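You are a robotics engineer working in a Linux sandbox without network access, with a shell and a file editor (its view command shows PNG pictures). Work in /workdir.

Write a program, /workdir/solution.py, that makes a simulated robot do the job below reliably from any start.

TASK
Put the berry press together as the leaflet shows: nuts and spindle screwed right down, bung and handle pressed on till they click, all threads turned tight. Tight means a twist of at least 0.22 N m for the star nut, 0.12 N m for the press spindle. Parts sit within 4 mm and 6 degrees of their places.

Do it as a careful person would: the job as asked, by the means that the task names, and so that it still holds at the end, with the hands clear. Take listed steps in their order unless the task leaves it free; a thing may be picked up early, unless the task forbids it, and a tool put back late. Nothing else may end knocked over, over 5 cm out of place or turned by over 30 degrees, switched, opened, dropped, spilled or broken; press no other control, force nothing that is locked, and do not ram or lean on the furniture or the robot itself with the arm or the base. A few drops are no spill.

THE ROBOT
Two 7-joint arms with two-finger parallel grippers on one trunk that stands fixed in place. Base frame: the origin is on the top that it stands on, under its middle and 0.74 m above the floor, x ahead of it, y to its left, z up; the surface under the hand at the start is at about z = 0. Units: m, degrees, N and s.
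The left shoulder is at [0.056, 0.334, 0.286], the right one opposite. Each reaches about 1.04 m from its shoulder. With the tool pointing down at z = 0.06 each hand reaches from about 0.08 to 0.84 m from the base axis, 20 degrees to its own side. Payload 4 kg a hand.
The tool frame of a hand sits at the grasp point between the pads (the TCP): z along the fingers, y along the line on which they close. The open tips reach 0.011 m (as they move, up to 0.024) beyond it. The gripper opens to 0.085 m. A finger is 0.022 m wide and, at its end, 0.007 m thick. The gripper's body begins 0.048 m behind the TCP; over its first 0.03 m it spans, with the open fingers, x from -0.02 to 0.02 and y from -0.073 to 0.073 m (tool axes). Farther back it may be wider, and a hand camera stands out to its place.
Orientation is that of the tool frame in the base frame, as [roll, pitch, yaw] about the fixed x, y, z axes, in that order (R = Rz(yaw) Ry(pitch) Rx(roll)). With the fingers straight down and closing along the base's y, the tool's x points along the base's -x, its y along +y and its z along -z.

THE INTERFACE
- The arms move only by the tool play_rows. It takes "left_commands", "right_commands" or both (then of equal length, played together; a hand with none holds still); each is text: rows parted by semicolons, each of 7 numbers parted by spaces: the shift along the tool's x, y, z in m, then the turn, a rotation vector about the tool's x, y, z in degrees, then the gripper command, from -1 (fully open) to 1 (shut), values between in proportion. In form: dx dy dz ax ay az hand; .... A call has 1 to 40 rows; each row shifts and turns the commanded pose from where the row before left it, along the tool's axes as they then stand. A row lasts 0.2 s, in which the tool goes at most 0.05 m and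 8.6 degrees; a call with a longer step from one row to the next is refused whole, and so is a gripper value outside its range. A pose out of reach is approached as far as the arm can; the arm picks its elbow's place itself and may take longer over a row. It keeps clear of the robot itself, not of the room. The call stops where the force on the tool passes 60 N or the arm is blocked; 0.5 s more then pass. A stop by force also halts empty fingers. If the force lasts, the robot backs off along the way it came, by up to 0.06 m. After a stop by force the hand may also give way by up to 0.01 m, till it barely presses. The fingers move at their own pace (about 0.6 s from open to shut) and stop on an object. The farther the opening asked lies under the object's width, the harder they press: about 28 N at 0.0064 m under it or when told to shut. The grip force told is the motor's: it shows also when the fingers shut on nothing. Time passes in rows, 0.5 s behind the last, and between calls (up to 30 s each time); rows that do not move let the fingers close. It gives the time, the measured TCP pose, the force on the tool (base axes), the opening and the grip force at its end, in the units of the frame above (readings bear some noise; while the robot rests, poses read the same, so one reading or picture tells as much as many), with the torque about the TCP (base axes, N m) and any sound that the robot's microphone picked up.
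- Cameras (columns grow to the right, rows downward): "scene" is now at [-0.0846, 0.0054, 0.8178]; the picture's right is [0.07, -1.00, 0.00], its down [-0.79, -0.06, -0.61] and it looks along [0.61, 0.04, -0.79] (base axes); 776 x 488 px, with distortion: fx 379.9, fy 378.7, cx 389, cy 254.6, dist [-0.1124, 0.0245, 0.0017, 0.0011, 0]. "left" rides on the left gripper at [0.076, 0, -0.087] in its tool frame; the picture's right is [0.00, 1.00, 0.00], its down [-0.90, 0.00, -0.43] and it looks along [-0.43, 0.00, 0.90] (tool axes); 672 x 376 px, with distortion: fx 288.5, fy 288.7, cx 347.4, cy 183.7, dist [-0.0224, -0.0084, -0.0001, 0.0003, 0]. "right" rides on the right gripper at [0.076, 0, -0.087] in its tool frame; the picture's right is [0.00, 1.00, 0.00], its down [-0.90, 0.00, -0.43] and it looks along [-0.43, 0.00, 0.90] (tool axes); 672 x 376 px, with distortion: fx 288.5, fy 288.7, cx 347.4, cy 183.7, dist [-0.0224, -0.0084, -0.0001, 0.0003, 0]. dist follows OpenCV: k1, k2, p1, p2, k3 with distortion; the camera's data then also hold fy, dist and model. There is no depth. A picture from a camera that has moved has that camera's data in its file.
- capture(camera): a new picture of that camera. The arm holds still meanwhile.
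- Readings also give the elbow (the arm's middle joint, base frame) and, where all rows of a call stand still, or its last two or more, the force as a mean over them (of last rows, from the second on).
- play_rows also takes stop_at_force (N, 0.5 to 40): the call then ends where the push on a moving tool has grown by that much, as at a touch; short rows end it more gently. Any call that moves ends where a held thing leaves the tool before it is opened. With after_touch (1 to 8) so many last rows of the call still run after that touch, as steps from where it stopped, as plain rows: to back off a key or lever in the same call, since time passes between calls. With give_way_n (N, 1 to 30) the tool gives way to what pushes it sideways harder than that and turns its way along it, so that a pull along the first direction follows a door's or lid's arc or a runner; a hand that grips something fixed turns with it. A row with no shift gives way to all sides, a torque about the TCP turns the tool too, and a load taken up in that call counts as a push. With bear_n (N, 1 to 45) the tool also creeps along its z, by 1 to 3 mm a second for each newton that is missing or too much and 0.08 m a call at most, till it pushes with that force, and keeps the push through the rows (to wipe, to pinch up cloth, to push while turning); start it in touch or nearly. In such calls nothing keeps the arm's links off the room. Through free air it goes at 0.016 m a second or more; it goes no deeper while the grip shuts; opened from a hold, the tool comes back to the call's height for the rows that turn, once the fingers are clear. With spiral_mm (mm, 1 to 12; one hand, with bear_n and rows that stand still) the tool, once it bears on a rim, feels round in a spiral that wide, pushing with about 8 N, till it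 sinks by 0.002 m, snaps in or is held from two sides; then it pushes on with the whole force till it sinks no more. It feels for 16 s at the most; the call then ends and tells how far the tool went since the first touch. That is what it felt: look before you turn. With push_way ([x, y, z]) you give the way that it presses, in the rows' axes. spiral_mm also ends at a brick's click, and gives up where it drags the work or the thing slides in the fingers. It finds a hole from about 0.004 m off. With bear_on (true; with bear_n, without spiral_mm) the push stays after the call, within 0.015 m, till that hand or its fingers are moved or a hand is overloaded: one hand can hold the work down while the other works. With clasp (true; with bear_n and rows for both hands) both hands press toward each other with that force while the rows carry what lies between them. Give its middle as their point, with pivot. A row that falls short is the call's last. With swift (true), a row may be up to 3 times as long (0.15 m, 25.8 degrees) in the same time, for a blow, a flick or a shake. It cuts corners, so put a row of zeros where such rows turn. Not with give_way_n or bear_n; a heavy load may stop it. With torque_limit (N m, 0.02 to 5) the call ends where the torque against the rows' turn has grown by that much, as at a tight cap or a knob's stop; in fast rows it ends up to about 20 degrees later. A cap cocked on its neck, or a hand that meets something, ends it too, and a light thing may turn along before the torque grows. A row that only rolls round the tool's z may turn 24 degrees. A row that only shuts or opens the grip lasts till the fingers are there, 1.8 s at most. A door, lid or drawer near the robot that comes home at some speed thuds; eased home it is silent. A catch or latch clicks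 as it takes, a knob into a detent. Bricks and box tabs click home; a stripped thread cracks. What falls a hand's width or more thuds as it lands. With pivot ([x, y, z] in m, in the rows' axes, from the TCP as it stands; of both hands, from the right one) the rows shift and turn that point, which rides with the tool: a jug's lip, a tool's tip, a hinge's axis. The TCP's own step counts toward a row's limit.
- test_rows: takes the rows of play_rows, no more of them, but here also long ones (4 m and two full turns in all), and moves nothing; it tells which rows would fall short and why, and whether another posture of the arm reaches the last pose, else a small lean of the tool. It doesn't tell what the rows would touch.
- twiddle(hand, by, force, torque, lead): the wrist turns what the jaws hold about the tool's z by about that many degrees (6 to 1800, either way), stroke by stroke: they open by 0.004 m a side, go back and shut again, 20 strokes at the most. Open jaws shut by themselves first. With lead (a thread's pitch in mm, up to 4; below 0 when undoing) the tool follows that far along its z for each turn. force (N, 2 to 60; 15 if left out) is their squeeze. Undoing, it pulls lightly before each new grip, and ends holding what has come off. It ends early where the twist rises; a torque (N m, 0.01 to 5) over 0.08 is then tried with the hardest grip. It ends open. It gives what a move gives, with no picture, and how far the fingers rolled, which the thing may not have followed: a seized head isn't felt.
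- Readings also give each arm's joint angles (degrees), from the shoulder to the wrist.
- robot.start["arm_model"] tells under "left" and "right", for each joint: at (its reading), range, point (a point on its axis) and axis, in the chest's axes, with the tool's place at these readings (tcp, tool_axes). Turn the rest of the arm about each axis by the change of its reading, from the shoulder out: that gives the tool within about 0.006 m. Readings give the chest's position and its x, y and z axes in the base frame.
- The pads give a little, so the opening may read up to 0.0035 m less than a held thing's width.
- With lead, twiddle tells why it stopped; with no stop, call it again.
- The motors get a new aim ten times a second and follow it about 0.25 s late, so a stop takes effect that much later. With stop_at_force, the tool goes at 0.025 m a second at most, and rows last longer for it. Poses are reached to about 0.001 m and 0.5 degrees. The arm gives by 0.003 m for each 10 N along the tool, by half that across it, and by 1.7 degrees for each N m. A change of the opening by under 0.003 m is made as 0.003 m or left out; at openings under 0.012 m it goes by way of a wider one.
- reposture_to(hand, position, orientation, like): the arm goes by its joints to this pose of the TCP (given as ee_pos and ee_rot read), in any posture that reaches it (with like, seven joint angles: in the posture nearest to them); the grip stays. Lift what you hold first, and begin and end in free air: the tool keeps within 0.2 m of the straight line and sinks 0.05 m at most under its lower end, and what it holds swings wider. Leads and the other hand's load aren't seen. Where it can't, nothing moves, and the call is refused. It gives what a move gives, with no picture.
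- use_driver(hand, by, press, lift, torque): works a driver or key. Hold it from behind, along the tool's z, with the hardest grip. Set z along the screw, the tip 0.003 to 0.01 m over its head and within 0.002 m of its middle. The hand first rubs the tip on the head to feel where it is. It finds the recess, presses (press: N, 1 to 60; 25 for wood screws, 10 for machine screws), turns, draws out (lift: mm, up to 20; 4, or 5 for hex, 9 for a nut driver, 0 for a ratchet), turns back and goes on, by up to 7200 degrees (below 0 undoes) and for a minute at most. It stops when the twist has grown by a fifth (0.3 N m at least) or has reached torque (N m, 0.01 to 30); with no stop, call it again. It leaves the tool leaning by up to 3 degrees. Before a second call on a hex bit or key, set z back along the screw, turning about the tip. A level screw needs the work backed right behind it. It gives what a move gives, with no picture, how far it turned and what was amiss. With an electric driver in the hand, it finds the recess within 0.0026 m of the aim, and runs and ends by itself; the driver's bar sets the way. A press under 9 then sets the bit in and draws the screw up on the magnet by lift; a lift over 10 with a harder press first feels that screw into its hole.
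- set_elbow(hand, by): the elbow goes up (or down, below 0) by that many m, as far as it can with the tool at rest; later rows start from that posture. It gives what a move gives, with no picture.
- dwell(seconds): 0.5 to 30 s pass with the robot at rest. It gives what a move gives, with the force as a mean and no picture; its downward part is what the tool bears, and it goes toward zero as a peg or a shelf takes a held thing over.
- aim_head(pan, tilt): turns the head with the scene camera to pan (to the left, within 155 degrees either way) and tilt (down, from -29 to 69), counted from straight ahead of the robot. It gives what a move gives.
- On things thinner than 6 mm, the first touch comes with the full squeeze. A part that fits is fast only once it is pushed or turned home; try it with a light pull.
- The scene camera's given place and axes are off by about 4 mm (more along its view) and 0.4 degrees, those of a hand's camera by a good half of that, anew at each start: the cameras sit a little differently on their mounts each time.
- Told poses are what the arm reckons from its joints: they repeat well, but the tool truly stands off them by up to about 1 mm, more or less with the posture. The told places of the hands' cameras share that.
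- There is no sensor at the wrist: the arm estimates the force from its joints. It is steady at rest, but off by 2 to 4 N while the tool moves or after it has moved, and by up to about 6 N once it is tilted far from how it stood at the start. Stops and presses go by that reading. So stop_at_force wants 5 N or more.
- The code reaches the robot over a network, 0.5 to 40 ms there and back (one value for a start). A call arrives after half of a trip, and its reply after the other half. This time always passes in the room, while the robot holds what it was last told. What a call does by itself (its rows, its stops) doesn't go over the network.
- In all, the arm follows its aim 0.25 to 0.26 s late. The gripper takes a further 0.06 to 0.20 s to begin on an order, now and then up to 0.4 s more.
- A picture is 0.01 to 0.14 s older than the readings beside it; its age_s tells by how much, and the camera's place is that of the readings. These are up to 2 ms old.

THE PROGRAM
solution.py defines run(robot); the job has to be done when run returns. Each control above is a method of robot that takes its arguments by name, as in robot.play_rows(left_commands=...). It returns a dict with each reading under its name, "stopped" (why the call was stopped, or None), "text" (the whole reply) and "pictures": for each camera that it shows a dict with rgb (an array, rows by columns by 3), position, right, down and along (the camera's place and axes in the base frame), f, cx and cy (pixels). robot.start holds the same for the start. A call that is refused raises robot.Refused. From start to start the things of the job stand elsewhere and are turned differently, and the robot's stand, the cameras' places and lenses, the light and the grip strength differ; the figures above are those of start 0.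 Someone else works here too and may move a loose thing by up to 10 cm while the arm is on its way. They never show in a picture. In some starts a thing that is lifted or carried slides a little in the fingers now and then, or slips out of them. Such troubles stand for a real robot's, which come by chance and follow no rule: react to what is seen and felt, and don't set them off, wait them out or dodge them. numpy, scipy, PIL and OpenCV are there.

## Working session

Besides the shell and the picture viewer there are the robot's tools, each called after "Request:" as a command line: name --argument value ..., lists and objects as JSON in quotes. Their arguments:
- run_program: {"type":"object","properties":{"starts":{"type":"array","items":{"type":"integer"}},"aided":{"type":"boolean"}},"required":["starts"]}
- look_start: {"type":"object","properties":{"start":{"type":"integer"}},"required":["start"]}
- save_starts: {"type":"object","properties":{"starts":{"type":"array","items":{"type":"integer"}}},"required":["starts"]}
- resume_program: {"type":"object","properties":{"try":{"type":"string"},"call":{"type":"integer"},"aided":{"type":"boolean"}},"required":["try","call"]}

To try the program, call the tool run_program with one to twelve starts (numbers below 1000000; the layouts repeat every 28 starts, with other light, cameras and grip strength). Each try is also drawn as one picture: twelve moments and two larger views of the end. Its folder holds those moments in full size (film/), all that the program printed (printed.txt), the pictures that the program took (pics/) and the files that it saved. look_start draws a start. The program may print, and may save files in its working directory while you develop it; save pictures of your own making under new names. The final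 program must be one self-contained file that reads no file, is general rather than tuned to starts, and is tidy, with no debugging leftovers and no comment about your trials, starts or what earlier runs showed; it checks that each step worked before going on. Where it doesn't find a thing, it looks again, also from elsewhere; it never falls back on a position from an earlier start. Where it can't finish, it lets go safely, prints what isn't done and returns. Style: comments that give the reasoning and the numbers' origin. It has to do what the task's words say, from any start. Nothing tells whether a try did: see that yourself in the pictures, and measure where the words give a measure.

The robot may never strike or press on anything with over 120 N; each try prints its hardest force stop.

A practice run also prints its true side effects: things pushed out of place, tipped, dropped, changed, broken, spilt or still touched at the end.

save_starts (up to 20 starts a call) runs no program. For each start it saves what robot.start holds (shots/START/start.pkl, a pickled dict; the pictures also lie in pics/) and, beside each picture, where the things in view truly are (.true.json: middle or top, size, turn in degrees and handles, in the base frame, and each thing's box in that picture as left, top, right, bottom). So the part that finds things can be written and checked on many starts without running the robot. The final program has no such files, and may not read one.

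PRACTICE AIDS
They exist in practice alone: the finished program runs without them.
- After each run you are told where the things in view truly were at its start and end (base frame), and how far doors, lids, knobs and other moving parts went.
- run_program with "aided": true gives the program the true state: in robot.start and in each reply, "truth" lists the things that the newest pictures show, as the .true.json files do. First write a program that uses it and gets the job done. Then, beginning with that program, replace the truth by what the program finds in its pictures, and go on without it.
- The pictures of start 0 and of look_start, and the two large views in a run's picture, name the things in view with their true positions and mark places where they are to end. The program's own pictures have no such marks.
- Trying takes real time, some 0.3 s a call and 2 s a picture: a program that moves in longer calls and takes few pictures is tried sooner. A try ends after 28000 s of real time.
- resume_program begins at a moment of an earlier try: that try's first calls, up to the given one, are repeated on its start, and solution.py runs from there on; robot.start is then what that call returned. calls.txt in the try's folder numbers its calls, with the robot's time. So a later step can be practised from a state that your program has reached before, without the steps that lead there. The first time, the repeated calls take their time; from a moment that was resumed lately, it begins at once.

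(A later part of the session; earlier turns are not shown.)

```bash
cd /workdir && cat src/s6* src/s7*
```

```text
# ---------------------------------------------------------------------------------------------------
# Finding things.

DOUBTFUL, FOUND, SURE = 0.4, 0.6, 0.8  # levels of support


def spots_for(room, thing, centre, radius, spacing=None):
    """Free places round a point where the thing could lie, at the height of what it would lie on."""
    spacing = spacing or thing.kind.grain
    offsets = np.mgrid[-radius:radius:spacing, -radius:radius:spacing, 0:1].reshape(3, -1).T
    spots = offsets[norm(offsets) < radius] + (centre[0], centre[1], Room.LEVEL)
    spots = spots[room.area.distance(spots) < 0]
    others = room.placed([thing])
    # A part may lie on a board, the base's plate or the tub's floor; the big things stand on the table.
    for height in (0.009, 0.017, 0.022) if thing.shape.size < 0.25 else ():
        probes = spots * (1, 1, 0) + Z * (Room.LEVEL + height - 0.002)
        spots[room.gap(probes, 0.001, others) < 0, 2] = Room.LEVEL + height
    for other in others:  # only a holder has room for a part in its bore
        spots = spots[other.distance(spots + Z * 0.003, 0.01) > (0.008 if other.kind.holds else 0)]
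    return spots


def painted_spots(kind, views, spots):
    """Those of the spots near which some of the thing's paint shows in most of the pictures."""
    if not kind.colour:
        return spots
    paint, seen = 0, 1e-3
    for view in views:
        width = int(0.6 * kind.shape.size * view.K[0, 0] / norm(view.T[:3, 3] - spots.mean(0))) | 1
        uv = view.project(spots + Z * min(kind.shape.high[2] / 2, 0.015))
        free = sample(view.free, uv)
        paint, seen = paint + (sample(cv2.blur(view.paint(kind.colour), (width, width)), uv) > 0.12) * free, seen + free
    return spots[paint / seen > 0.6]


def fit_lying(room, thing, T, views, tilt):
    """(support, pose) of a thing that lies near T, and within about `tilt` degrees of how it does there."""
    others, grain = room.in_sight(thing), thing.kind.grain
    reach = max(round(grain * view.K[0, 0] / norm(view.T[:3, 3] - T[:3, 3])) for view in views)
    spread = spread_of((2 * grain / MM, 2 * grain / MM, 0.4 + tilt / 2), (tilt, tilt, 15))
    T = refine(thing.shape, T, views, spread, others, (reach + 2, reach + 1, 3, 2))
    return support(thing, T, views, others) * room.bears(thing, T), T


def search(room, thing, views, centre, radius):
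    """(support, pose) of the best place for a thing within `radius` of a point."""
    kind = thing.kind
    spots = painted_spots(kind, views, spots_for(room, thing, centre, radius))
    rough = candidates(kind, views, spots, kind.attitudes, 6)
    fits = [(0.0, None)] + [fit_lying(room, thing, T, views, 0.1) for T in rough]
    for T in rough[:2] if kind.holds else []:
        # A part may lean, as on a board's edge. That has to fit clearly better to be believed.
        leans = np.concatenate([turn(axis, (0, 7, 14, 21)) for axis in ring(12)]) @ T[:3, :3]
        near = np.mgrid[-3:4, -3:4, 0:2].reshape(3, -1).T * (kind.grain, kind.grain, BOARD.shape.high[2])
        near += apply(T, kind.shape.middle)[0] * (1, 1, 0) + Room.LEVEL * Z
        for leaning in candidates(kind, views, near, kind.lying(leans), 2):
            score, leaning = fit_lying(room, thing, leaning, views, 5)
            fits.append((score - 0.12, leaning))
    return max(fits, key=lambda fit: fit[0])


def fit_seated(room, part, views):
    """(support, pose) of a part on its way into its seat, or home."""
    seat, others = part.press.T @ part.seat, room.in_sight(part)
    spots = seat[:3, 3] + np.outer(np.arange(0, part.entry + 0.004, 0.002), Z)
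    spins = pose(seat[:3, :3] @ (ROUND if len(part.kind.spins) < len(ROUND) else EYE[None]))
    fits = []
    for handicap, T in zip((0, 0.1, 0.1), candidates(part.kind, views, spots[:1], spins, 1) + candidates(part.kind, views, spots, spins, 2)):
        T = refine(part.shape, T, views, spread_of((0.7, 0.7, 1.5), (1, 1, 5)), others, (4, 3, 2, 2))
        fits.append((support(part, T, views, others) - handicap, T))
    return max(fits, key=lambda fit: fit[0])


def track_held(hand, view):
    """The held part's pose in the tool frame, refined by the hand's own picture; None if it seems to have slid.

    One picture tells little of the distance along its line of sight, so that is left as it is.
    """
    part, T, contact = hand.load, hand.T @ hand.hold, (hand.hold @ hand.grip.contact)[:3, 3]
    frame = hand.T @ pose(swing(Z, (contact - MOUNT[:3, 3]) * (1, 0, 1)), contact)
    fitted = refine(part.shape, T, [view], spread_of((1.5, 0.4, 0.15), (0.7, 2, 0.7)), reaches=(7, 4, 3, 2), frame=frame)
    moved = inverse(frame) @ fitted @ inverse(T) @ frame
    steady = support(part, fitted, [view]) > FOUND and norm(moved[:3, 3]) < 0.0015 and angle(moved[:3, 2], Z) < 4
    return inverse(hand.T) @ fitted if steady else None


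def fit_held(hand, views):
    """(support, pose in the tool frame) of a part that may have slid and turned between the pads."""
    part, T, fingers = hand.load, hand.T @ hand.hold, hand.shapes()
    frame = T @ hand.grip.contact
    slides = np.mgrid[-14:15:2, 0:1, -14:15:2].reshape(3, -1).T * MM @ frame[:3, :3].T
    turns = frame @ pose(turn(Y, range(-32, 33, 4))) @ inverse(frame) @ T
    fits = []
    for handicap, start in zip((0, 0.1, 0.1, 0.1), [T] + candidates(part.kind, views, slides, turns, 3)):
        # The pads fix the part along the line on which they close, and hold its axis in their plane.
        fitted = refine(part.shape, start, views, spread_of((1.5, 0.4, 1.5), (2, 3, 0.3)), fingers, (7, 4, 3, 2),
                        start @ hand.grip.contact)
        fits.append((support(part, fitted, views, fingers) - handicap, fitted))
    score, T = max(fits, key=lambda fit: fit[0])
    return score, inverse(hand.T) @ T


# ---------------------------------------------------------------------------------------------------
# Planning. Costs are loose penalties on one scale: about 1 for each 4 degrees that the arm has to turn.

HOVER = 0.07  # from this far back the hand's camera has the grasp point in the middle of its picture
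SWEEP = np.array([HOVER, 0.045, 0.02, 0])
STROKE = np.arange(0, 121, 8)  # a screw's first turn, enough to catch its thread


def backed(T, by):
    """Tool poses drawn back along the fingers."""
    return T @ pose(p=np.multiply.outer(by, -Z))


def crowding(clearance):
    return 5 * np.maximum(0, 15 - clearance / MM)


def added_strain(hand, postures):
    strain = hand.arm.strain(postures)
    return strain.max() - strain[0]


class Grip:
    """A way to hold a part. T is the tool's pose in the part's frame. `contact` is a frame in the middle of the
    line that the pads touch, with its x along that line and its y along their closing."""

    def __init__(self, T, contact, width, cost):
        self.T, self.contact, self.width, self.cost = T, contact, width, cost
        self.tips = np.array(list(itertools.product((-0.011, 0.011), np.linspace(-1, 1, 4) * (width / 2 + 0.012), [tip(width)])))

    def fits(self, kind):
        """Whether the hand clears the rest of the part, coming in open and once it has closed."""
        for gap, T, least in ((self.width + 0.003, self.T, 0.0012), (self.width + SPARE, backed(self.T, SWEEP[1:]), 0.0025)):
            points = apply(inverse(T), kind.shape.points)
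            fingers, body = hand_at(gap)
            if fingers.distance(points, 0.005).min() < least or body.distance(points, 0.005).min() < 0.004:
                return False
        return True


@functools.lru_cache(None)
def grips_of(kind):
    """The grips on each of the kind's holds: from every 15 degrees, at each depth, on each stretch of 25 mm."""
    grips = []
    for a, b, way, width in kind.holds:
        line, along, width = np.linspace(a, b, round(math.dist(a, b)) + 1) * MM, unit(np.subtract(b, a)), width * MM
        # A place on the line is put on the pad, so far from its end and so far beside its middle.
        places, depths, sides = np.array([(place, *spot) for place in range(0, len(line), 2 + len(line) // 40)
                                          for spot in ((3.5, 0), (6, 0), (9, 0), (13, 0), (3.5, 7), (3.5, -7))]).T
        for closing, pitch in itertools.product((way, -way) if any(a[:2]) else (way,), range(0, 360, 15)):
            R = turn(closing, pitch) @ np.c_[np.cross(along, closing), closing, -along]
            T = pose(R, line[places.astype(int)] - np.c_[sides * MM, 0 * sides, tip(width) - depths * MM] @ R.T)
            on_pad = (apply(inverse(T), line) - Z * tip(width)) / MM
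            touched = (np.abs(on_pad[..., 0]) <= 11) & (np.abs(on_pad[..., 2] + 18.7) <= 18.7)
            length = touched.sum(1)
            middles, centred = touched @ line / length[:, None], (on_pad * touched[..., None]).sum(1) / length[:, None]
            # A good grip has a long contact, well inside the pad and near the part's middle.
            cost = (200 / length - 100 / centred[:, 2] - 0.6 * centred[:, 2] + 2 * np.abs(centred[:, 0])
                    + 0.3 * norm(middles - kind.shape.middle) / MM)
            kept = {}
            for i in np.argsort(cost):
                key = places[i] // 25, depths[i], sides[i]
                if length[i] >= 6 and key not in kept and all(norm(T[i, :3, 3] - g.T[:3, 3]) > 1.5 * MM for g in kept.values()):
                    grip = Grip(T[i], pose(np.c_[along, closing, np.cross(along, closing)], middles[i]), width, cost[i])
                    if grip.fits(kind):
                        kept[key] = grip
            grips += kept.values()
    return grips


def seating(hand, part, grip, hold):
    """The best way for a hand to fit a part that it holds so: (cost, the part's pose in the press, a posture
    over it), or None."""
    if not part.lean and norm(grip.contact[:2, 3]) > 0.005:  # a push or twist has to go through the part's axis
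        return None
    press, seats, width = part.press, part.seat @ part.kind.symmetries, grip.width
    leans = angle((seats @ inverse(hold))[:, :3, 2], -Z)
    seats, leans = seats[leans < part.lean + 7], leans[leans < part.lean + 7]
    rises = np.outer(np.r_[np.linspace(max(part.above(), HOVER), 0.012, 4), 0], Z)
    found = []
    for cost, i, q in hand.ranked(shifted(press.T @ seats @ inverse(hold), rises[0]), 1.5 * leans):
        if len(found) > 7 or found and cost + 5 > min(f[0] for f in found):
            break
        path = shifted(press.T @ seats[i], rises)
        path = np.r_[path, path[-1] @ pose(turn(Z, -STROKE[5::5] * bool(part.lead)))] @ inverse(hold)
        postures = hand.along(q, path)
        if postures is not None:
            room = np.minimum(*(hand.clearance(path[:5], postures[:5], gap, alone=True) for gap in (width, width + SPARE)))
            if room.min() > 0.003:
                found.append((cost + 2 * crowding(room).mean() + added_strain(hand, postures), seats[i], q))
    return min(found, key=lambda f: f[0], default=None)


@functools.lru_cache(None)
def seating_cost(hand, part, grip):
    """The cost of seating with a grip, or None. It is remembered for as long as one attempt lasts."""
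    plan = seating(hand, part, grip, inverse(grip.T))
    return plan and plan[0]


def leeway(first, first_width, second, second_width):
    """The least distance between two hands while one comes in open, and while the other then leaves open."""
    least = []
    for A, a, B, b in ((first, first_width, second, second_width), (second, second_width, first, first_width)):
        points = apply(inverse(A) @ backed(B, SWEEP[1:]), np.concatenate([s.points for s in hand_at(b + SPARE)]))
        least += [shape.distance(points, 0.015).min() for shape in hand_at(a)]
    return min(least)


def takings(taker, part, held, width):
    """Up to 12 of the other hand's grips that suit the seat and leave room for a hand at `held`:
    (cost, the symmetry that the grip is turned by, grip)."""
    costs = {grip: seating_cost(taker, part, grip) for grip in grips_of(part.kind)}
    symmetries, found = part.kind.symmetries[::3 if len(part.kind.spins) > 6 else 1], []
    for cost, grip in sorted(((cost + grip.cost, grip) for grip, cost in costs.items() if cost), key=lambda f: f[0]):
        for symmetry in symmetries:
            if len(found) < 12 and angle(held[:3, 2], (symmetry @ grip.T)[:3, 2]) > 55:  # else the wrists collide
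                room = leeway(held, width, symmetry @ grip.T, grip.width)
                found += [(cost + crowding(room), symmetry, grip)] if room > 0.003 else []
    return found


def handover(giver, part, grip, hold):
    """The best way to pass a part to the other hand: (cost, the giver's pose and posture, the symmetry, the taker's
    grip and its posture as it hovers), or None."""
    taker, width, random = giver.other, grip.width, np.random.default_rng(0)
    options = takings(taker, part, inverse(hold), width)
    if not options:
        return None
    # They meet low and in front of the chest, but not over the press, where a fallen part is hard to get at.
    meetings = pose(Rotation.random(4000, random).as_matrix(), random.uniform((0.3, -0.3, 0.15), (0.7, 0.3, 0.34), (4000, 3)))
    meetings = meetings[meetings[:, 2, 2] < 0.2]
    over = norm((meetings[:, :3, 3] - part.press.T[:3, 3])[:, :2]) < 0.14
    costs, chosen, postures = map(np.array, zip(*giver.ranked(meetings, 60 * over + 150 * meetings[:, 2, 3])))
    meetings, pairs = meetings[chosen], []
    for cost, symmetry, grip in options:
        T = meetings @ hold @ symmetry @ grip.T
        usable = np.flatnonzero(T[:, 2, 2] < 0.2)
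        for total, i, q in taker.ranked(backed(T[usable], HOVER), costs[usable] + cost)[:40]:
            pairs.append((total, meetings[usable[i]], postures[usable[i]], symmetry, grip, q))
    for pair in sorted(pairs, key=lambda p: p[0]):
        _, meeting, posture, symmetry, grip, q = pair
        leaving, coming = backed(meeting, SWEEP[::-1]), backed(meeting @ hold @ symmetry @ grip.T, SWEEP)
        left, came = giver.along(posture, leaving), taker.along(q, coming)
        if left is None or came is None:
            continue
        giving, taking = giver.supposed(meeting, posture, width), taker.supposed(coming[-1], came[-1], grip.width)
        room = min(giver.clearance(leaving, left, width, apply(hold, part.shape.points), [part], alone=True).min(),
                   taker.clearance(coming, came, grip.width + SPARE, None, [part], alone=True).min(),
                   giving.distance(taker.arm.spine(came), 0.1).min() - Arm.RADIUS,
                   taking.distance(giver.arm.spine(left), 0.1).min() - Arm.RADIUS)
        # The taker has to get there from its home, and the giver back to its own.
        if room > 0.02 and all(hand.supposed(*hand.home(at[6]), OPEN, other).free(hand.home(at[6])[1], at)
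                               for hand, at, other in ((taker, q, giving), (giver, left[-1], taking))):
            return pair
    return None


def resting(hand, part, grip, hold):
    """The best place on a board to set a part down, so that it can be taken anew from straight above:
    (cost, its pose there, the posture over it), or None."""
    room, kind = hand.room, part.kind
    spots = np.concatenate([np.zeros((0, 3))] + [spots_for(room, part, board.T[:3, 3], 0.15 - kind.shape.size / 2, 0.025)
                                                 for board in room.placed() if board.kind is BOARD])
    spots = spots[room.gap(spots + Z * 0.015, 1.0, room.placed([part, *room.ground])) > kind.shape.size / 2 + 0.025]
    if not len(spots):
        return None
    ease = np.min([h.arm.postures(pose(DOWN, spots + Z * 0.1))[1].min(1) for h in room.hands], 0)
    for rank, tilt in enumerate(kind.rests):  # the first are the steadiest
        rests = kind.lying(turn(X, tilt)) @ kind.symmetries
        rest = rests[(rests @ inverse(hold))[:, 2, 2].argmin()]
        poses = shifted(pose(turn(Z, range(0, 360, 20)))[:, None] @ rest, spots).reshape(-1, 4, 4)
        for cost, i, q in hand.ranked(shifted(poses, Z * HOVER) @ inverse(hold), np.tile(2 * ease, 18))[:60]:
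            T = poses[i] @ inverse(hold)
            path = np.r_[shifted(T, np.outer(SWEEP, Z)), backed(T, SWEEP[::-1])]
            postures = hand.along(q, path)
            if postures is not None and approach(hand, part, path, postures, grip.width) < 70:
                return cost + 100 * rank, poses[i], q
    return None


def approach(hand, part, path, postures, width):
    """The cost of the other things' nearness to a hand on its way to a part; infinite if it would touch any."""
    # The ground's height is known better than anything else, and a light touch on it does no harm.
    low = hand.clearance(path, postures, width + SPARE, None, [part], alone=True).min()
    if low < 0.0008:
        return np.inf
    room = hand.clearance(path, postures, width + SPARE, None, [part, *hand.room.ground], alone=True).min()
    return crowding(room) + 30 * max(0, 2.5 - low / MM) if room > 0.003 else np.inf


def picking(hands, part, sequels):
    """The best way to take a part up: (hand, symmetry, grip, posture as it hovers), or None.

    `sequels` lists what may follow (seating, handover, resting), each with a cost for the time and risk that it adds.
    """
    grips, symmetries = grips_of(part.kind), part.kind.symmetries
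    T = (part.T @ symmetries)[:, None] @ np.stack([g.T for g in grips])
    leans, room = angle(T[..., :3, 2], -Z), hands[0].room
    usable = (leans < 92) & (room.gap(apply(T, np.stack([g.tips for g in grips])), 0.01, room.placed([part])).min(-1) > 0.0008)
    which, T, options = np.argwhere(usable), T[usable], []
    costs = leans[usable] ** 2 / 50 + np.array([g.cost for g in grips])[which[:, 1]]
    for hand in hands:
        # What has been tried before is less likely to work than something new.
        again = sum(40.0 * (np.einsum("nij,ij->n", T[:, :3, :3], R) > 2.8) for tried, R in part.tried if tried is hand)
        options += [(*option, hand) for option in hand.ranked(backed(T, HOVER), costs + again)]
    options.sort(key=lambda option: option[0])
    least, best = np.inf, None
    for penalty, sequel in sequels:
        onward = {}
        for cost, i, q, hand in options:
            grip = grips[which[i, 1]]
            if penalty + cost + 30 > least or sum(map(bool, onward.values())) > (8 if sequel is seating else 2):
                break
            if sequel is seating and (hand, grip) not in onward:
                onward[hand, grip] = seating(hand, part, grip, inverse(grip.T))
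            if onward.get((hand, grip), True) is None:
                continue
            path = np.r_[backed(T[i], SWEEP), shifted(T[i], np.outer((0.03, 0.06), Z))]
            postures = hand.along(q, path)
            cost += np.inf if postures is None else (
                approach(hand, part, path, postures, grip.width) + added_strain(hand, postures))
            if penalty + cost + 30 < least:
                if (hand, grip) not in onward:
                    onward[hand, grip] = sequel(hand, part, grip, inverse(grip.T))
                if onward[hand, grip] and penalty + cost + onward[hand, grip][0] < least:
                    least, best = penalty + cost + onward[hand, grip][0], (hand, symmetries[which[i, 0]], grip, q)
    return best
```

```bash
cd /workdir && cat src/s8*
```

```text
# ---------------------------------------------------------------------------------------------------
# The job.

TOUCH = 7  # N: well over the 4 N by which the force reading is off in motion
STILL = np.zeros((2, 6))


class Job:
    def __init__(self, robot):
        self.robot, self.room = robot, Room()
        left, right = self.hands = [Hand(robot, self.room, side) for side in ("left", "right")]
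        left.other, right.other = right, left
        self.press = press = Thing("base", BASE)  # its shape grows as parts are fitted
        rods = (ROD / MM, 0), (-ROD / MM, 0)
        # The leaflet's steps. The twists are well over the 0.22 and 0.12 N m asked for, since the arm only
        # estimates them, and well under the 0.7 N m at which the loose base turns along.
        self.todo = [Part("bung", BUNG, press, OUTLET[:2] / MM, 28, 35, 42, lean=0, snaps=True),
                     Part("drain plate", PLATE, press, (0, 0), 22, 22, 42),
                     Part("basket", BASKET, press, (0, 0), 28.5, 28.5, 32),
                     Part("ram", RAM, press, (0, 0), 52.5, 52.5, 113.5),
                     *(Part("sleeve", SLEEVE, press, rod, 18, 18, 177) for rod in rods),
                     Part("yoke", YOKE, press, (0, 0), 150, 150, 177),
                     *(Part("star nut", NUT, press, rod, 166, 174.6, 177, lean=0, lead=1.5, twist=0.36) for rod in rods),
                     Part("spindle", SPINDLE, press, (0, 0), 144, 165.6, 172, lean=0, lead=4, twist=0.24),
                     Part("handle", HANDLE, press, (0, 0), 220, 225, 236, lean=0, snaps=True)]

    # Looking

    def look(self, target, distance, earlier=()):
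        """A picture by the nearer of the empty hands, in a list that is empty if neither gets there."""
        for hand in sorted((h for h in self.hands if not h.load), key=lambda h: norm(h.arm.shoulder - target)):
            hand.get_room()
            view = hand.look(target, distance, earlier)
            if view:
                return [view]
        return []

    def site(self, centre, radius, count):
        """Pictures of a place from several sides, with the place: (views, centre, radius)."""
        views = []
        for _ in range(count):
            views += self.look(centre, 0.2 + 0.6 * radius, views)
        return views, centre, radius

    def find(self, thing, sites):
        """Sets a thing's pose, if it is at one of the sites. A doubtful match gets a closer look."""
        thing.T, score, T, views = None, 0, None, []
        for site in sites:
            if site[0] and score < SURE:
                score, T, views = max((score, T, views), (*search(self.room, thing, *site), site[0]), key=lambda fit: fit[0])
        for _ in range(2):
            if DOUBTFUL < score < SURE:
                middle = apply(T, thing.shape.middle)[0]
                views = self.look(middle, 0.16 + 0.6 * thing.shape.size, views) + views[:2]
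                score, T = search(self.room, thing, views, middle, 6 * thing.kind.grain)
        thing.T = T if score > FOUND else None
        return score > FOUND

    def locate(self, thing, hint):
        """Looks for a thing round a point, and then all over the work area, the nearest places first."""
        hint = np.array([hint[0], hint[1], 0.02])
        grid = hint + np.mgrid[-5:6, -5:6, 0:1].reshape(3, -1).T * 0.16
        for centre in sorted(grid[self.room.area.distance(grid) < -0.03], key=lambda centre: norm(centre - hint)):
            site = self.site(centre, 0.15 + thing.shape.size / 4, 3 if norm(centre - hint) < 0.01 else 2)
            if thing in self.todo and site[0] and norm((self.press.T @ thing.seat)[:2, 3] - centre[:2]) < 0.12:
                score, thing.T = fit_seated(self.room, thing, site[0])
                if score > FOUND:
                    return True
            if self.find(thing, [site]):
                return True
        return False

    def survey(self):
        """Calibrates the hands' cameras and finds everything, the tall things first."""
        room, press = self.room, self.press
        boards, middle = [Thing("board", BOARD) for _ in range(2)], np.array([0.5, 0, 0])
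        overview = [hand.picture() for hand in self.hands]
        for hand, first in zip(self.hands, overview[:]):
            hand.get_room()
            overview.append(hand.look(middle + 0.1 * hand.arm.outward * Y, 0.5) or hand.picture())
            hand.mount = fit_mount([first, overview[-1]])
        self.hands[0].get_room()
        overview += [View(reply["pictures"]["scene"]) for reply in (self.robot.start, self.robot.capture(camera="scene"))]
        room.things += [Thing("leaflet", LEAFLET), press]
        room.ground += boards
        for thing in room.things + boards:
            if not self.find(thing, [(overview, middle, 0.6)]) and not self.locate(thing, middle):
                raise Trouble(f"the {thing.name} is nowhere to be seen")
        room.unknown = 0.16  # a sleeve that stands on a board
        room.mark_area()

        sites = [self.site(board.T[:3, 3], 0.3, 3) for board in boards]
        # The pads alone can't tell a camera's turn from its shift; the base seen from several sides can.
        views = []
        for hand in self.hands:
            hand.get_room()
            own = []
            for _ in range(3):
                own += filter(None, [hand.look(press.T[:3, 3] + 0.02 * Z, 0.3, own)])
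            views += own
        if not self.find(press, [(views, press.middle(), 0.12)]):
            raise Trouble("the base isn't where it was seen")
        for _ in range(3):
            for hand in {view.hand for view in views}:
                hand.mount = fit_mount([view for view in views if view.hand is hand], [press])
            press.T = refine(press.shape, press.T, views, spread_of((2, 2, 0.3), (0.05, 0.05, 1)), room.in_sight(press))
        for thing in room.placed([room.ground[0], press]):
            thing.T = fit_lying(room, thing, thing.T, views + sites[0][0] + sites[1][0], 0.1)[1]

        # Large and plain things first: a small model may fit on a piece of a larger thing, but not the reverse.
        order = BASKET, PLATE, RAM, YOKE, SLEEVE, NUT, HANDLE, TALL_HOLDER, LOW_HOLDER, SPINDLE, BUNG
        holders, hint = [Thing("holder", TALL_HOLDER), Thing("holder", LOW_HOLDER)], middle
        for thing in sorted(self.todo + holders, key=lambda thing: order.index(thing.kind)):
            room.things.append(thing)
            sites.sort(key=lambda site: norm(site[1] - hint))
            if self.find(thing, sites) or thing in self.todo and self.locate(thing, hint):
                hint = thing.middle()
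            elif thing in self.todo:
                raise Trouble(f"the {thing.name} is nowhere to be seen")
        room.unknown = -1.0
        room.mark_area()

    # Handling

    def confirm(self, hand, part):
        """Refits a part by a picture from just before it; it may have been moved, or been seen wrongly from afar."""
        view, others = hand.picture(), self.room.in_sight(part)
        T = refine(part.shape, part.T, [view], spread_of((2, 2, 0.7), (1.5, 1.5, 6)), others, (9, 6, 4, 2, 2))
        score, part.last = support(part, T, [view], others), part.middle()
        rival, R = search(self.room, part, [view], part.last, 0.012 if score > FOUND else 0.12)
        if score > max(FOUND, rival - 0.1) or rival > FOUND and apart(part.kind, T, R) < 0.004:
            part.T = T
            return
        part.T = R if rival > SURE else None
        raise Trouble("it doesn't lie as it was seen before")

    def reach_in(self, hand, part, grip, T):
        """Goes straight in with the open hand and closes it on a part at pose T; backs out if that fails."""
        goal = T @ grip.T
        try:
            hand.glide(backed(goal, 0.05))
            if hand.glide(goal, 0.004, stop_at_force=TOUCH)["stopped"]:
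                if norm(hand.T[:3, 3] - goal[:3, 3]) > 0.004:
                    raise Trouble("the fingers have met something on their way to it")
                hand.glide(backed(hand.aim, 0.001))
            hand.close_on(part, grip)
        except Trouble:
            hand.let_go(grip.width)
            hand.glide(backed(goal, HOVER))
            raise

    def grasp(self, part, sequels):
        """Closes the best suited hand on a part that lies somewhere, and returns that hand."""
        plan = picking(self.hands, part, sequels)
        if plan is None:
            part.last, part.T = part.middle(), None
            raise Trouble("no hand can get at it")
        hand, symmetry, grip, q = plan
        part.T = part.T @ symmetry
        hover = backed(part.T @ grip.T, HOVER)
        part.tried.append((hand, hover[:3, :3]))
        hand.get_room()
        hand.set_gap(grip.width + SPARE)
        hand.travel(hover, q)
        self.confirm(hand, part)
        T, part.T = part.T, None
        self.reach_in(hand, part, grip, T)
        if part.kind is SLEEVE and abs(T[2, 2]) > 0.9 and part.offset(T)[0] > 0.01:
            self.room.things.append(Thing("peg", PEG, pose(p=apply(T, part.shape.middle)[0] - part.shape.middle)))
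        return hand

    def clear_of_press(self, hand):
        """Draws a hand straight up, if it is down between the press's parts."""
        points = np.r_[hand_at(hand.gap)[0].points, hand.carried() if hand.load else np.zeros((0, 3))]
        rise = self.press.shape.high[2] + 0.02 - apply(hand.T, points)[:, 2].min()
        if rise > 0.01 and norm((hand.T[:3, 3] - self.press.T[:3, 3])[:2]) < 0.11:
            hand.glide(shifted(hand.aim, rise * Z), 0.005, stop_at_force=20)

    def refit_hold(self, hand):
        """Takes a picture, and by it how the part sits in the fingers. If it seems to have slid, the other hand's
        camera has a look from the side; if it has, what was planned for the old hold is given up."""
        part, before, view = hand.load, hand.hold, hand.picture()
        hold = track_held(hand, view)
        if hold is None:
            middle = apply(hand.T @ before, part.shape.middle)[0]
            side = hand.other.look(middle, 0.15 + 0.4 * part.shape.size, [view], hand.T[:3, 2], 80)
            score, hold = fit_held(hand, [view, side]) if side else (0, None)
            hand.get_room()
            hand.check_load()
            hold = hold if score > DOUBTFUL else before
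        hand.hold = hold
        if angle(hold[:3, 2], before[:3, 2]) > 4 or norm(((hold - before) @ hand.grip.contact)[:3, 3]) > 0.003:
            raise Trouble("it has slid in the fingers")
        return view

    def pass_over(self, giver, plan):
        _, meeting, posture, symmetry, grip, q = plan
        taker, part, width = giver.other, giver.load, giver.grip.width
        giver.get_room()
        giver.travel(meeting, posture)
        self.refit_hold(giver)
        T = giver.T @ giver.hold @ symmetry
        if leeway(giver.T, width, T @ grip.T, grip.width) < 0.001:
            raise Trouble("it has slid in the fingers")
        taker.set_gap(grip.width + SPARE)
        taker.travel(backed(T @ grip.T, HOVER), q)
        # Each arm is off by up to 1 mm, so the taker goes by its own camera.
        T = refine(part.shape, T, [taker.picture()], spread_of(1.2, 1), giver.shapes())
        giver.check_load()
        self.reach_in(taker, part, grip, T)
        giver.let_go(width)
        giver.glide(backed(giver.aim, HOVER), 0.01)
        taker.get_room()

    def put_down(self, hand):
        part, width = hand.load, hand.grip.width
        plan = resting(hand, part, hand.grip, hand.hold)
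        if plan is None:
            raise Trouble("there is no place to set it down")
        _, T, q = plan
        hand.get_room()
        hand.travel(shifted(T, HOVER * Z) @ inverse(hand.hold), q)
        self.refit_hold(hand)
        hand.glide(shifted(T, 0.012 * Z) @ inverse(hand.hold))
        hand.glide(shifted(T, -0.003 * Z) @ inverse(hand.hold), 0.002, stop_at_force=TOUCH)
        hand.let_go(width)
        part.T = T
        hand.glide(backed(hand.aim, HOVER), 0.01)

    def fetch(self, part):
        """Gets a part into a hand that can fit it, and returns that hand with its seating."""
        for _ in range(4):
            hand = next((hand for hand in self.hands if hand.load), None)
            if hand is None:
                hand = self.grasp(part, ((0, seating), (100, handover), (1000, resting)))
                hand.glide(shifted(hand.aim, 0.06 * Z), 0.005, stop_at_force=20)  # clear of a peg or holder
                self.clear_of_press(hand)
            self.refit_hold(hand)
            if plan := seating(hand, part, hand.grip, hand.hold):
                return hand, plan
            if plan := handover(hand, part, hand.grip, hand.hold):
                self.pass_over(hand, plan)
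            else:
                self.put_down(hand)
        raise Trouble("no grip on it suits its seat")

    # Fitting

    def refit_press(self, hand, view):
        """Refits the press, which may have crept or been moved, in the picture that also shows the part."""
        press = self.press
        others = self.room.in_sight(press) + [(hand.load.shape, hand.T @ hand.hold)]
        T = refine(press.shape, press.T, [view], spread_of((2, 2, 0.3), (0.05, 0.05, 1)), others)
        if support(press, T, [view], others) > DOUBTFUL:
            press.T = T
            return
        self.clear_of_press(hand)
        T = press.T
        if not self.locate(press, press.middle()):
            press.T = T
        raise Trouble("the press isn't where it was")

    def insert(self, hand, plan):
        """Brings the part over its seat and down until it rests there; checks by the depth that it went in."""
        part, press, (_, seat, q) = hand.load, self.press, plan

        def tool(rise):
            return shifted(press.T @ seat, rise * Z) @ inverse(hand.hold)

        def blocked():
            return part.offset(hand.T @ hand.hold)[1] - part.touch > 0.004 and not hand.snapped

        hand.get_room()
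        hand.travel(tool(part.above()), q)
        for rise in part.above(), part.entry + 0.012:
            hand.glide(tool(rise), 0.005, stop_at_force=10)
            self.refit_press(hand, self.refit_hold(hand))
        hand.glide(tool(part.entry + 0.01))
        hand.snapped = False
        hand.glide(tool(-0.004), 0.002, stop_at_force=TOUCH)
        if blocked():
            hand.play(STILL, bear_n=8, spiral_mm=4, push_way=(-hand.T[2, :3]).tolist())
            if blocked():
                raise Trouble("it doesn't go in")

    def press_home(self, hand):
        """Pushes ever harder until the part snaps in; push fits take up to 30 N."""
        for force in (15, 23, 31, 39):
            if not hand.snapped:
                hand.play(STILL, bear_n=force, push_way=(-hand.T[2, :3]).tolist())
        if not hand.snapped:
            raise Trouble("it doesn't click")

    def screw_home(self, hand):
        """Starts the thread while the part is still held, then turns it by strokes until it is tight."""
        part, grip = hand.load, hand.grip
        height = part.offset(hand.T @ hand.hold)[1]
        expected = 360 * min(height, part.touch) / (part.lead * MM)
        # The first stroke goes round the part's axis, which may lie beside the tool's.
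        path = hand.hold @ pose(turn(Z, -STROKE)) @ inverse(hand.hold)
        hand.play(STILL, bear_n=4)
        hand.play(rows_along(path), bear_n=4)
        hand.let_go(grip.width)
        turned, stops = STROKE[-1], 0
        while stops < 2:  # a second stop shows that the first was no false alarm
            if turned > expected + 900:
                raise Trouble("it turns without getting tight")
            # The hand drifts as it twiddles, so it is set on the thread's axis anew before each go.
            rise = max(0, min(height, part.touch) - turned / 360 * part.lead * MM)
            T = hand.T @ inverse(grip.T)
            hand.glide(pose(swing(T[:3, 2], Z) @ T[:3, :3], (self.press.T @ part.seat)[:3, 3] + rise * Z) @ grip.T)
            reply = hand.twiddle(60 if stops else 720, part.twist, part.lead)
            turned += reply["fingers rolled"]
            if "on nothing" in reply["text"]:
                raise Trouble("it is gone from between the fingers")
            stops = stops + 1 if "twist at the wrist rose" in reply["text"] else 0
        if turned < 0.6 * expected:
            hand.twiddle(-turned - 120, part.twist, -part.lead)
            raise Trouble("its thread has bound early")

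    def verify(self, part, views):
        """Checks in pictures that a part is home, and makes it a piece of the press."""
        press, part.last = self.press, (self.press.T @ part.seat)[:3, 3]
        for again in (True, True, False):
            score, T = fit_seated(self.room, part, views)
            sideways, height, tilt = part.offset(T)
            if score > DOUBTFUL and max(sideways, abs(height)) < 0.003 and tilt < 5:
                placed = pose(turn(Z, math.degrees(math.atan2(*(inverse(press.T) @ T)[1::-1, 0]))), part.seat[:3, 3])
                press.shape = Shape(press.shape.solids + [solid.moved(placed) for solid in part.shape.solids], press.shape.step / MM)
                part.T = None
                return
            if again:
                views = views + self.look(apply(T, part.shape.middle)[0], 0.2 + part.shape.size, views)
        part.T = T if score > FOUND else None
        raise Trouble("it doesn't show in its seat")

    def attempt(self, part):
        """One go at a step, from whatever state an earlier one has left."""
        seating_cost.cache_clear()
        started = False
        if not any(hand.load for hand in self.hands):
            if part.T is None and not self.locate(part, part.last):
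                raise Missing("it is nowhere to be seen")
            sideways, height, tilt = part.offset(part.T)
            started = sideways < 0.004 and height < part.touch + 0.003 and tilt < 10
        if started and not (part.lead or part.snaps):
            return self.verify(part, self.site(part.middle(), 0.1, 2)[0])
        if started:
            hand = self.grasp(part, ((0, seating),))
            hand.snapped = False
        else:
            hand, plan = self.fetch(part)
            self.insert(hand, plan)
        part.last, width = (self.press.T @ part.seat)[:3, 3], hand.grip.width
        try:
            if part.snaps:
                self.press_home(hand)
            elif part.lead:
                self.screw_home(hand)
        finally:
            hand.let_go(width)
        hand.glide(shifted(hand.aim, HOVER * Z), 0.01)
        view = hand.picture()
        self.clear_of_press(hand)
        self.verify(part, [view])

    def install(self, part):
        for _ in range(10):
            try:
                return self.attempt(part)
            except Trouble as trouble:
                print(f"The {part.name}: {trouble}.")
                for hand in self.hands:
                    with contextlib.suppress(Trouble):
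                        self.clear_of_press(hand)
        raise Missing("it fails again and again")

    def finish(self):
        """Sets down what is still held and takes the hands away."""
        for hand in self.hands:
            with contextlib.suppress(Trouble):
                if hand.load:
                    self.clear_of_press(hand)
                    self.put_down(hand)
        for hand in self.hands:
            with contextlib.suppress(Trouble):
                hand.park()


def run(robot):
    job = Job(robot)
    try:
        job.survey()
        while job.todo:
            job.install(job.todo[0])
            del job.todo[0]
        print("The press is put together.")
    except (Trouble, Missing) as reason:
        print(f"Stopped: {reason}. Not fitted: {', '.join(part.name for part in job.todo)}.")
    job.finish()
```

```bash
cd /workdir && cat dev/hook.py && cat tmp/lg.sh tmp/ov.py tmp/ed.py
```

```text
# ---- dev hook (not part of the final program)
import pickle as _pickle, time as _time, traceback as _tb, os as _os
_LOG = open("log.txt", "w"); _REC = []; _S = dict(clock=0.0, n=0, ov=0, truth=[])
np.set_printoptions(linewidth=200, suppress=True, precision=1)
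def _log(*a):
    print(f"[{_S['clock']:6.0f} #{_S['n']:3d} c{_time.process_time():4.0f}]", *a, file=_LOG, flush=True)
def _slim(r):
    r = dict(r)
    if r.get("pictures"):
        r["pictures"] = {k: {**p, "rgb": cv2.imencode(".png", p["rgb"])[1]} for k, p in r["pictures"].items()}
    return r
class _Robot:
    def __init__(s, robot):
        s.r, s.start, s.Refused = robot, robot.start, robot.Refused
        _REC.append(("start", {}, _slim(robot.start)))
    def __getattr__(s, name):
        def call(**k):
            _S["n"] += 1
            try:
                r = getattr(s.r, name)(**k)
            except s.Refused as e:
                _REC.append((name, k, str(e))); _log("REFUSED", name, np.array(k.get("position", 0)) * 1e3, e); raise
            _REC.append((name, k, _slim(r))); _S["clock"] = r.get("clock", _S["clock"])
            if r.get("truth") and name == "capture": _S["truth"] = r["truth"]
            extra = [l[:48] for l in r["text"].splitlines() if l.startswith(("heard", "stopped", "fingers rolled", "spiral", "felt"))]
            side = k.get("hand") or ("left" if "left_commands" in k else "right")
            if extra or name == "twiddle" or "bear_n" in k:
                _log("   ", name, {a: b for a, b in k.items() if not a.endswith("commands") and a not in ("like", "push_way")}, extra,
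                     "p", np.array(r[side + "_ee_pos"]) * 1e3, "F", np.array(r[side + "_force"]), "gap", round(r[side + "_finger_gap"] * 1e3, 1))
            return r
        return call
def _draw(view, items, tag, crop=True):
    c = view.project(apply(items[0][1], items[0][0].middle))[0]
    r = max(50, min(190, 0.75 * items[0][0].size * view.K[0, 0] / norm(view.T[:3, 3] - apply(items[0][1], items[0][0].middle)[0])))
    scale, o = 200 / r, c - r
    im = cv2.warpAffine(view.rgb[..., ::-1].copy(), np.c_[np.eye(2) * scale, -o * scale], (400, 400), flags=cv2.INTER_CUBIC)
    for k, (shape, T) in enumerate(items):
        P, D = view.edges(shape, T)
        for u, v in (view.project(apply(T, P)) - o) * scale:
            if abs(u) < 1e4 and abs(v) < 1e4: cv2.circle(im, (int(round(u)), int(round(v))), 1, [(0, 255, 0), (255, 255, 0), (255, 0, 255)][k % 3], -1)
    _S["ov"] += 1
    cv2.putText(im, f"{_S['ov']} #{_S['n']} {tag}", (4, 16), 0, 0.5, (0, 0, 255), 2)
    cv2.imwrite(f"ov{_S['ov']:03d}.jpg", im)
def _err(thing, T):
    key = {"bung": "outlet bung", "base": "press base"}.get(thing.name, thing.name)
    m = apply(T, thing.shape.middle)[0]
    c = [np.array(t["centre"]) for t in _S["truth"] if key in t["name"] and "centre" in t]
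    return f"mid {m * 1e3} tilt {angle(T[:3, 2], Z):.0f}" + (f" err {(m - min(c, key=lambda c: norm(c - m))) * 1e3}" if c else "")
def _delta(A, B):
    D = inverse(A) @ B
    return f"d {(B[:3, 3] - A[:3, 3]) * 1e3} r {Rotation.from_matrix(B[:3, :3] @ A[:3, :3].T).as_rotvec(degrees=True)}"
def _wrap(owner, name, after=None, before=None):
    f = owner[name] if isinstance(owner, dict) else getattr(owner, name)
    def g(*a, **k):
        m = before(*a, **k) if before else None
        try:
            r = f(*a, **k)
        except Trouble as e:
            if not getattr(e, "told", 0): e.told = 1; _log("TROUBLE in", name, ":", e)
            raise
        if after:
            try: after(r, m, *a, **k)
            except Exception: _log("hook error", _tb.format_exc())
        return r
    owner.__setitem__(name, g) if isinstance(owner, dict) else setattr(owner, name, g)
_G = globals()
def _a_search(r, m, room, thing, views, centre, radius):
    _log(f"  search {thing.name} r{radius:.2f} n{len(views)} -> {r[0]:.2f}", _err(thing, r[1]) if r[1] is not None else "")
    _S["views"] = views
_wrap(_G, "search", _a_search)
def _a_support(r, m, thing, T, views, others=()): _S["sup"] = r; _S["sups"] = _S.get("sups", [])[-30:] + [(r, T, views)]
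_wrap(_G, "support", _a_support)
def _a_held(r, m, hand, views):
    _log(f"  HELD2 {hand.load.name} {r[0]:.2f} vs grip", _delta(inverse(hand.grip.T) @ hand.grip.contact, r[1] @ hand.grip.contact), _err(hand.load, hand.T @ r[1]))
    for view in views: _draw(view, [(hand.load.shape, hand.T @ r[1])], f"held2 {r[0]:.2f}")
_wrap(_G, "fit_held", _a_held)
def _a_track(r, m, hand, view):
    sc, T, _ = _S["sups"][-1]
    _log(f"  held {hand.load.name} {sc:.2f} {'SLID' if r is None else ''} vs grip", _delta(inverse(hand.grip.T) @ hand.grip.contact, inverse(hand.T) @ T @ hand.grip.contact), _err(hand.load, T))
    _draw(view, [(hand.load.shape, T)], f"held {sc:.2f}")
_wrap(_G, "track_held", _a_track)
def _a_seated(r, m, room, part, views):
    o = part.offset(r[1])
    _log(f"  seated {part.name} n{len(views)} {r[0]:.2f} off {o[0] * 1e3:.1f} {o[1] * 1e3:.1f} {o[2]:.1f}", _err(part, r[1]))
    _draw(views[-1], [(part.shape, r[1])], f"seated {r[0]:.2f}")
_wrap(_G, "fit_seated", _a_seated)
_wrap(_G, "fit_mount", lambda r, m, views, things=(): _log("  mount", views[0].hand.side, _delta(MOUNT, r)))
def _b_confirm(s, hand, part): _S["sups"] = []; return part.T
def _a_confirm(r, m, s, hand, part):
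    sc, T, views = _S["sups"][0]
    _log(f"  confirm {part.name} {sc:.2f}", _delta(m @ pose(p=part.shape.middle), part.T @ pose(p=part.shape.middle)), _err(part, part.T))
    _draw(views[0], [(part.shape, part.T)], f"confirm {sc:.2f}")
_wrap(Job, "confirm", _a_confirm, _b_confirm)
def _b_press(s, hand, view): return s.press.T
def _a_press(r, m, s, hand, view):
    _log(f"  press {_S['sup']:.2f}", _delta(m, s.press.T), "at", s.press.T[:3, 3] * 1e3)
    _draw(view, [(s.press.shape, s.press.T)], f"press {_S['sup']:.2f}")
_wrap(Job, "refit_press", _a_press, _b_press)
def _a_pick(r, m, hands, part, *a):
    _log("  pick", part.name, r and (r[0].side, round(r[2].width * 1e3), r[2].T[:3, 3] * 1e3, r[2].T[:3, 2], "lean", round(angle((part.T @ r[1] @ r[2].T)[:3, 2], -Z))))
_wrap(_G, "picking", _a_pick)
_wrap(Hand, "close_on", lambda r, m, s, part, grip: _log(f"  closed {s.side} {s.gap * 1e3:.1f} of {grip.width * 1e3:.0f}"))
def _a_insert(r, m, s, hand, plan):
    o = hand.load.offset(hand.T @ hand.hold); _log(f"  inserted off {o[0] * 1e3:.1f} {(o[1] - hand.load.touch) * 1e3:.1f} {o[2]:.1f} cost {plan[0]:.0f}")
_wrap(Job, "insert", _a_insert)
for _n in "pass_over put_down locate press_home screw_home survey finish".split():
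    _wrap(Job, _n, None, lambda *a, _n=_n: _log(" ", _n))
_wrap(Job, "attempt", None, lambda s, part: _log("ATTEMPT", part.name))
_wrap(Job, "verify", lambda r, m, s, part, views: _log("DONE", part.name))
_run = run
def run(robot):
    try:
        _run(_Robot(robot))
    except Exception:
        _log(_tb.format_exc()); print(_tb.format_exc()[-600:])
    finally:
        _log("END"); _pickle.dump(_REC, open("rec.pkl", "wb"))
#!/bin/bash
# usage: lg.sh run  -> only the notable lines of the logs
for d in /workdir/runs/$1*; do echo "== $(basename $d) $(tail -1 $d/log.txt | cut -c1-22)"; grep -E "TROUBLE|SLID|HELD2|REFUSED|locate|Error|error|spiral|put_down|left the|thud|crack" $d/log.txt | cut -c1-${2:-150} | head -${3:-14}; done
import sys,cv2,glob,numpy as np
d=glob.glob(f'/workdir/runs/{sys.argv[1]}*')[0]; ids=[]
for a in sys.argv[2:]:
    ids+=list(range(int(a.split('-')[0]),int(a.split('-')[-1])+1))
ims=[cv2.imread(f'{d}/ov{i:03d}.jpg') for i in ids]; ims=[i for i in ims if i is not None]
c=min(4,len(ims))
while len(ims)%c: ims.append(np.zeros_like(ims[0]))
cv2.imwrite('/workdir/tmp/a.png',np.vstack([np.hstack(ims[i:i+c]) for i in range(0,len(ims),c)]))
def sub(f,a,b):
    f='/workdir/src/'+f if '/' not in f else f
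    s=open(f).read(); assert s.count(a)==1,(f,s.count(a),a[:80]); open(f,'w').write(s.replace(a,b))
def cut(f,a,b,new):
    """replace from the start of a up to (not including) b"""
    f='/workdir/src/'+f if '/' not in f else f
    s=open(f).read(); assert s.count(a)==1,(f,s.count(a),a); i=s.index(a); j=s.index(b,i+1) if b else len(s); open(f,'w').write(s[:i]+new+s[j:])
```

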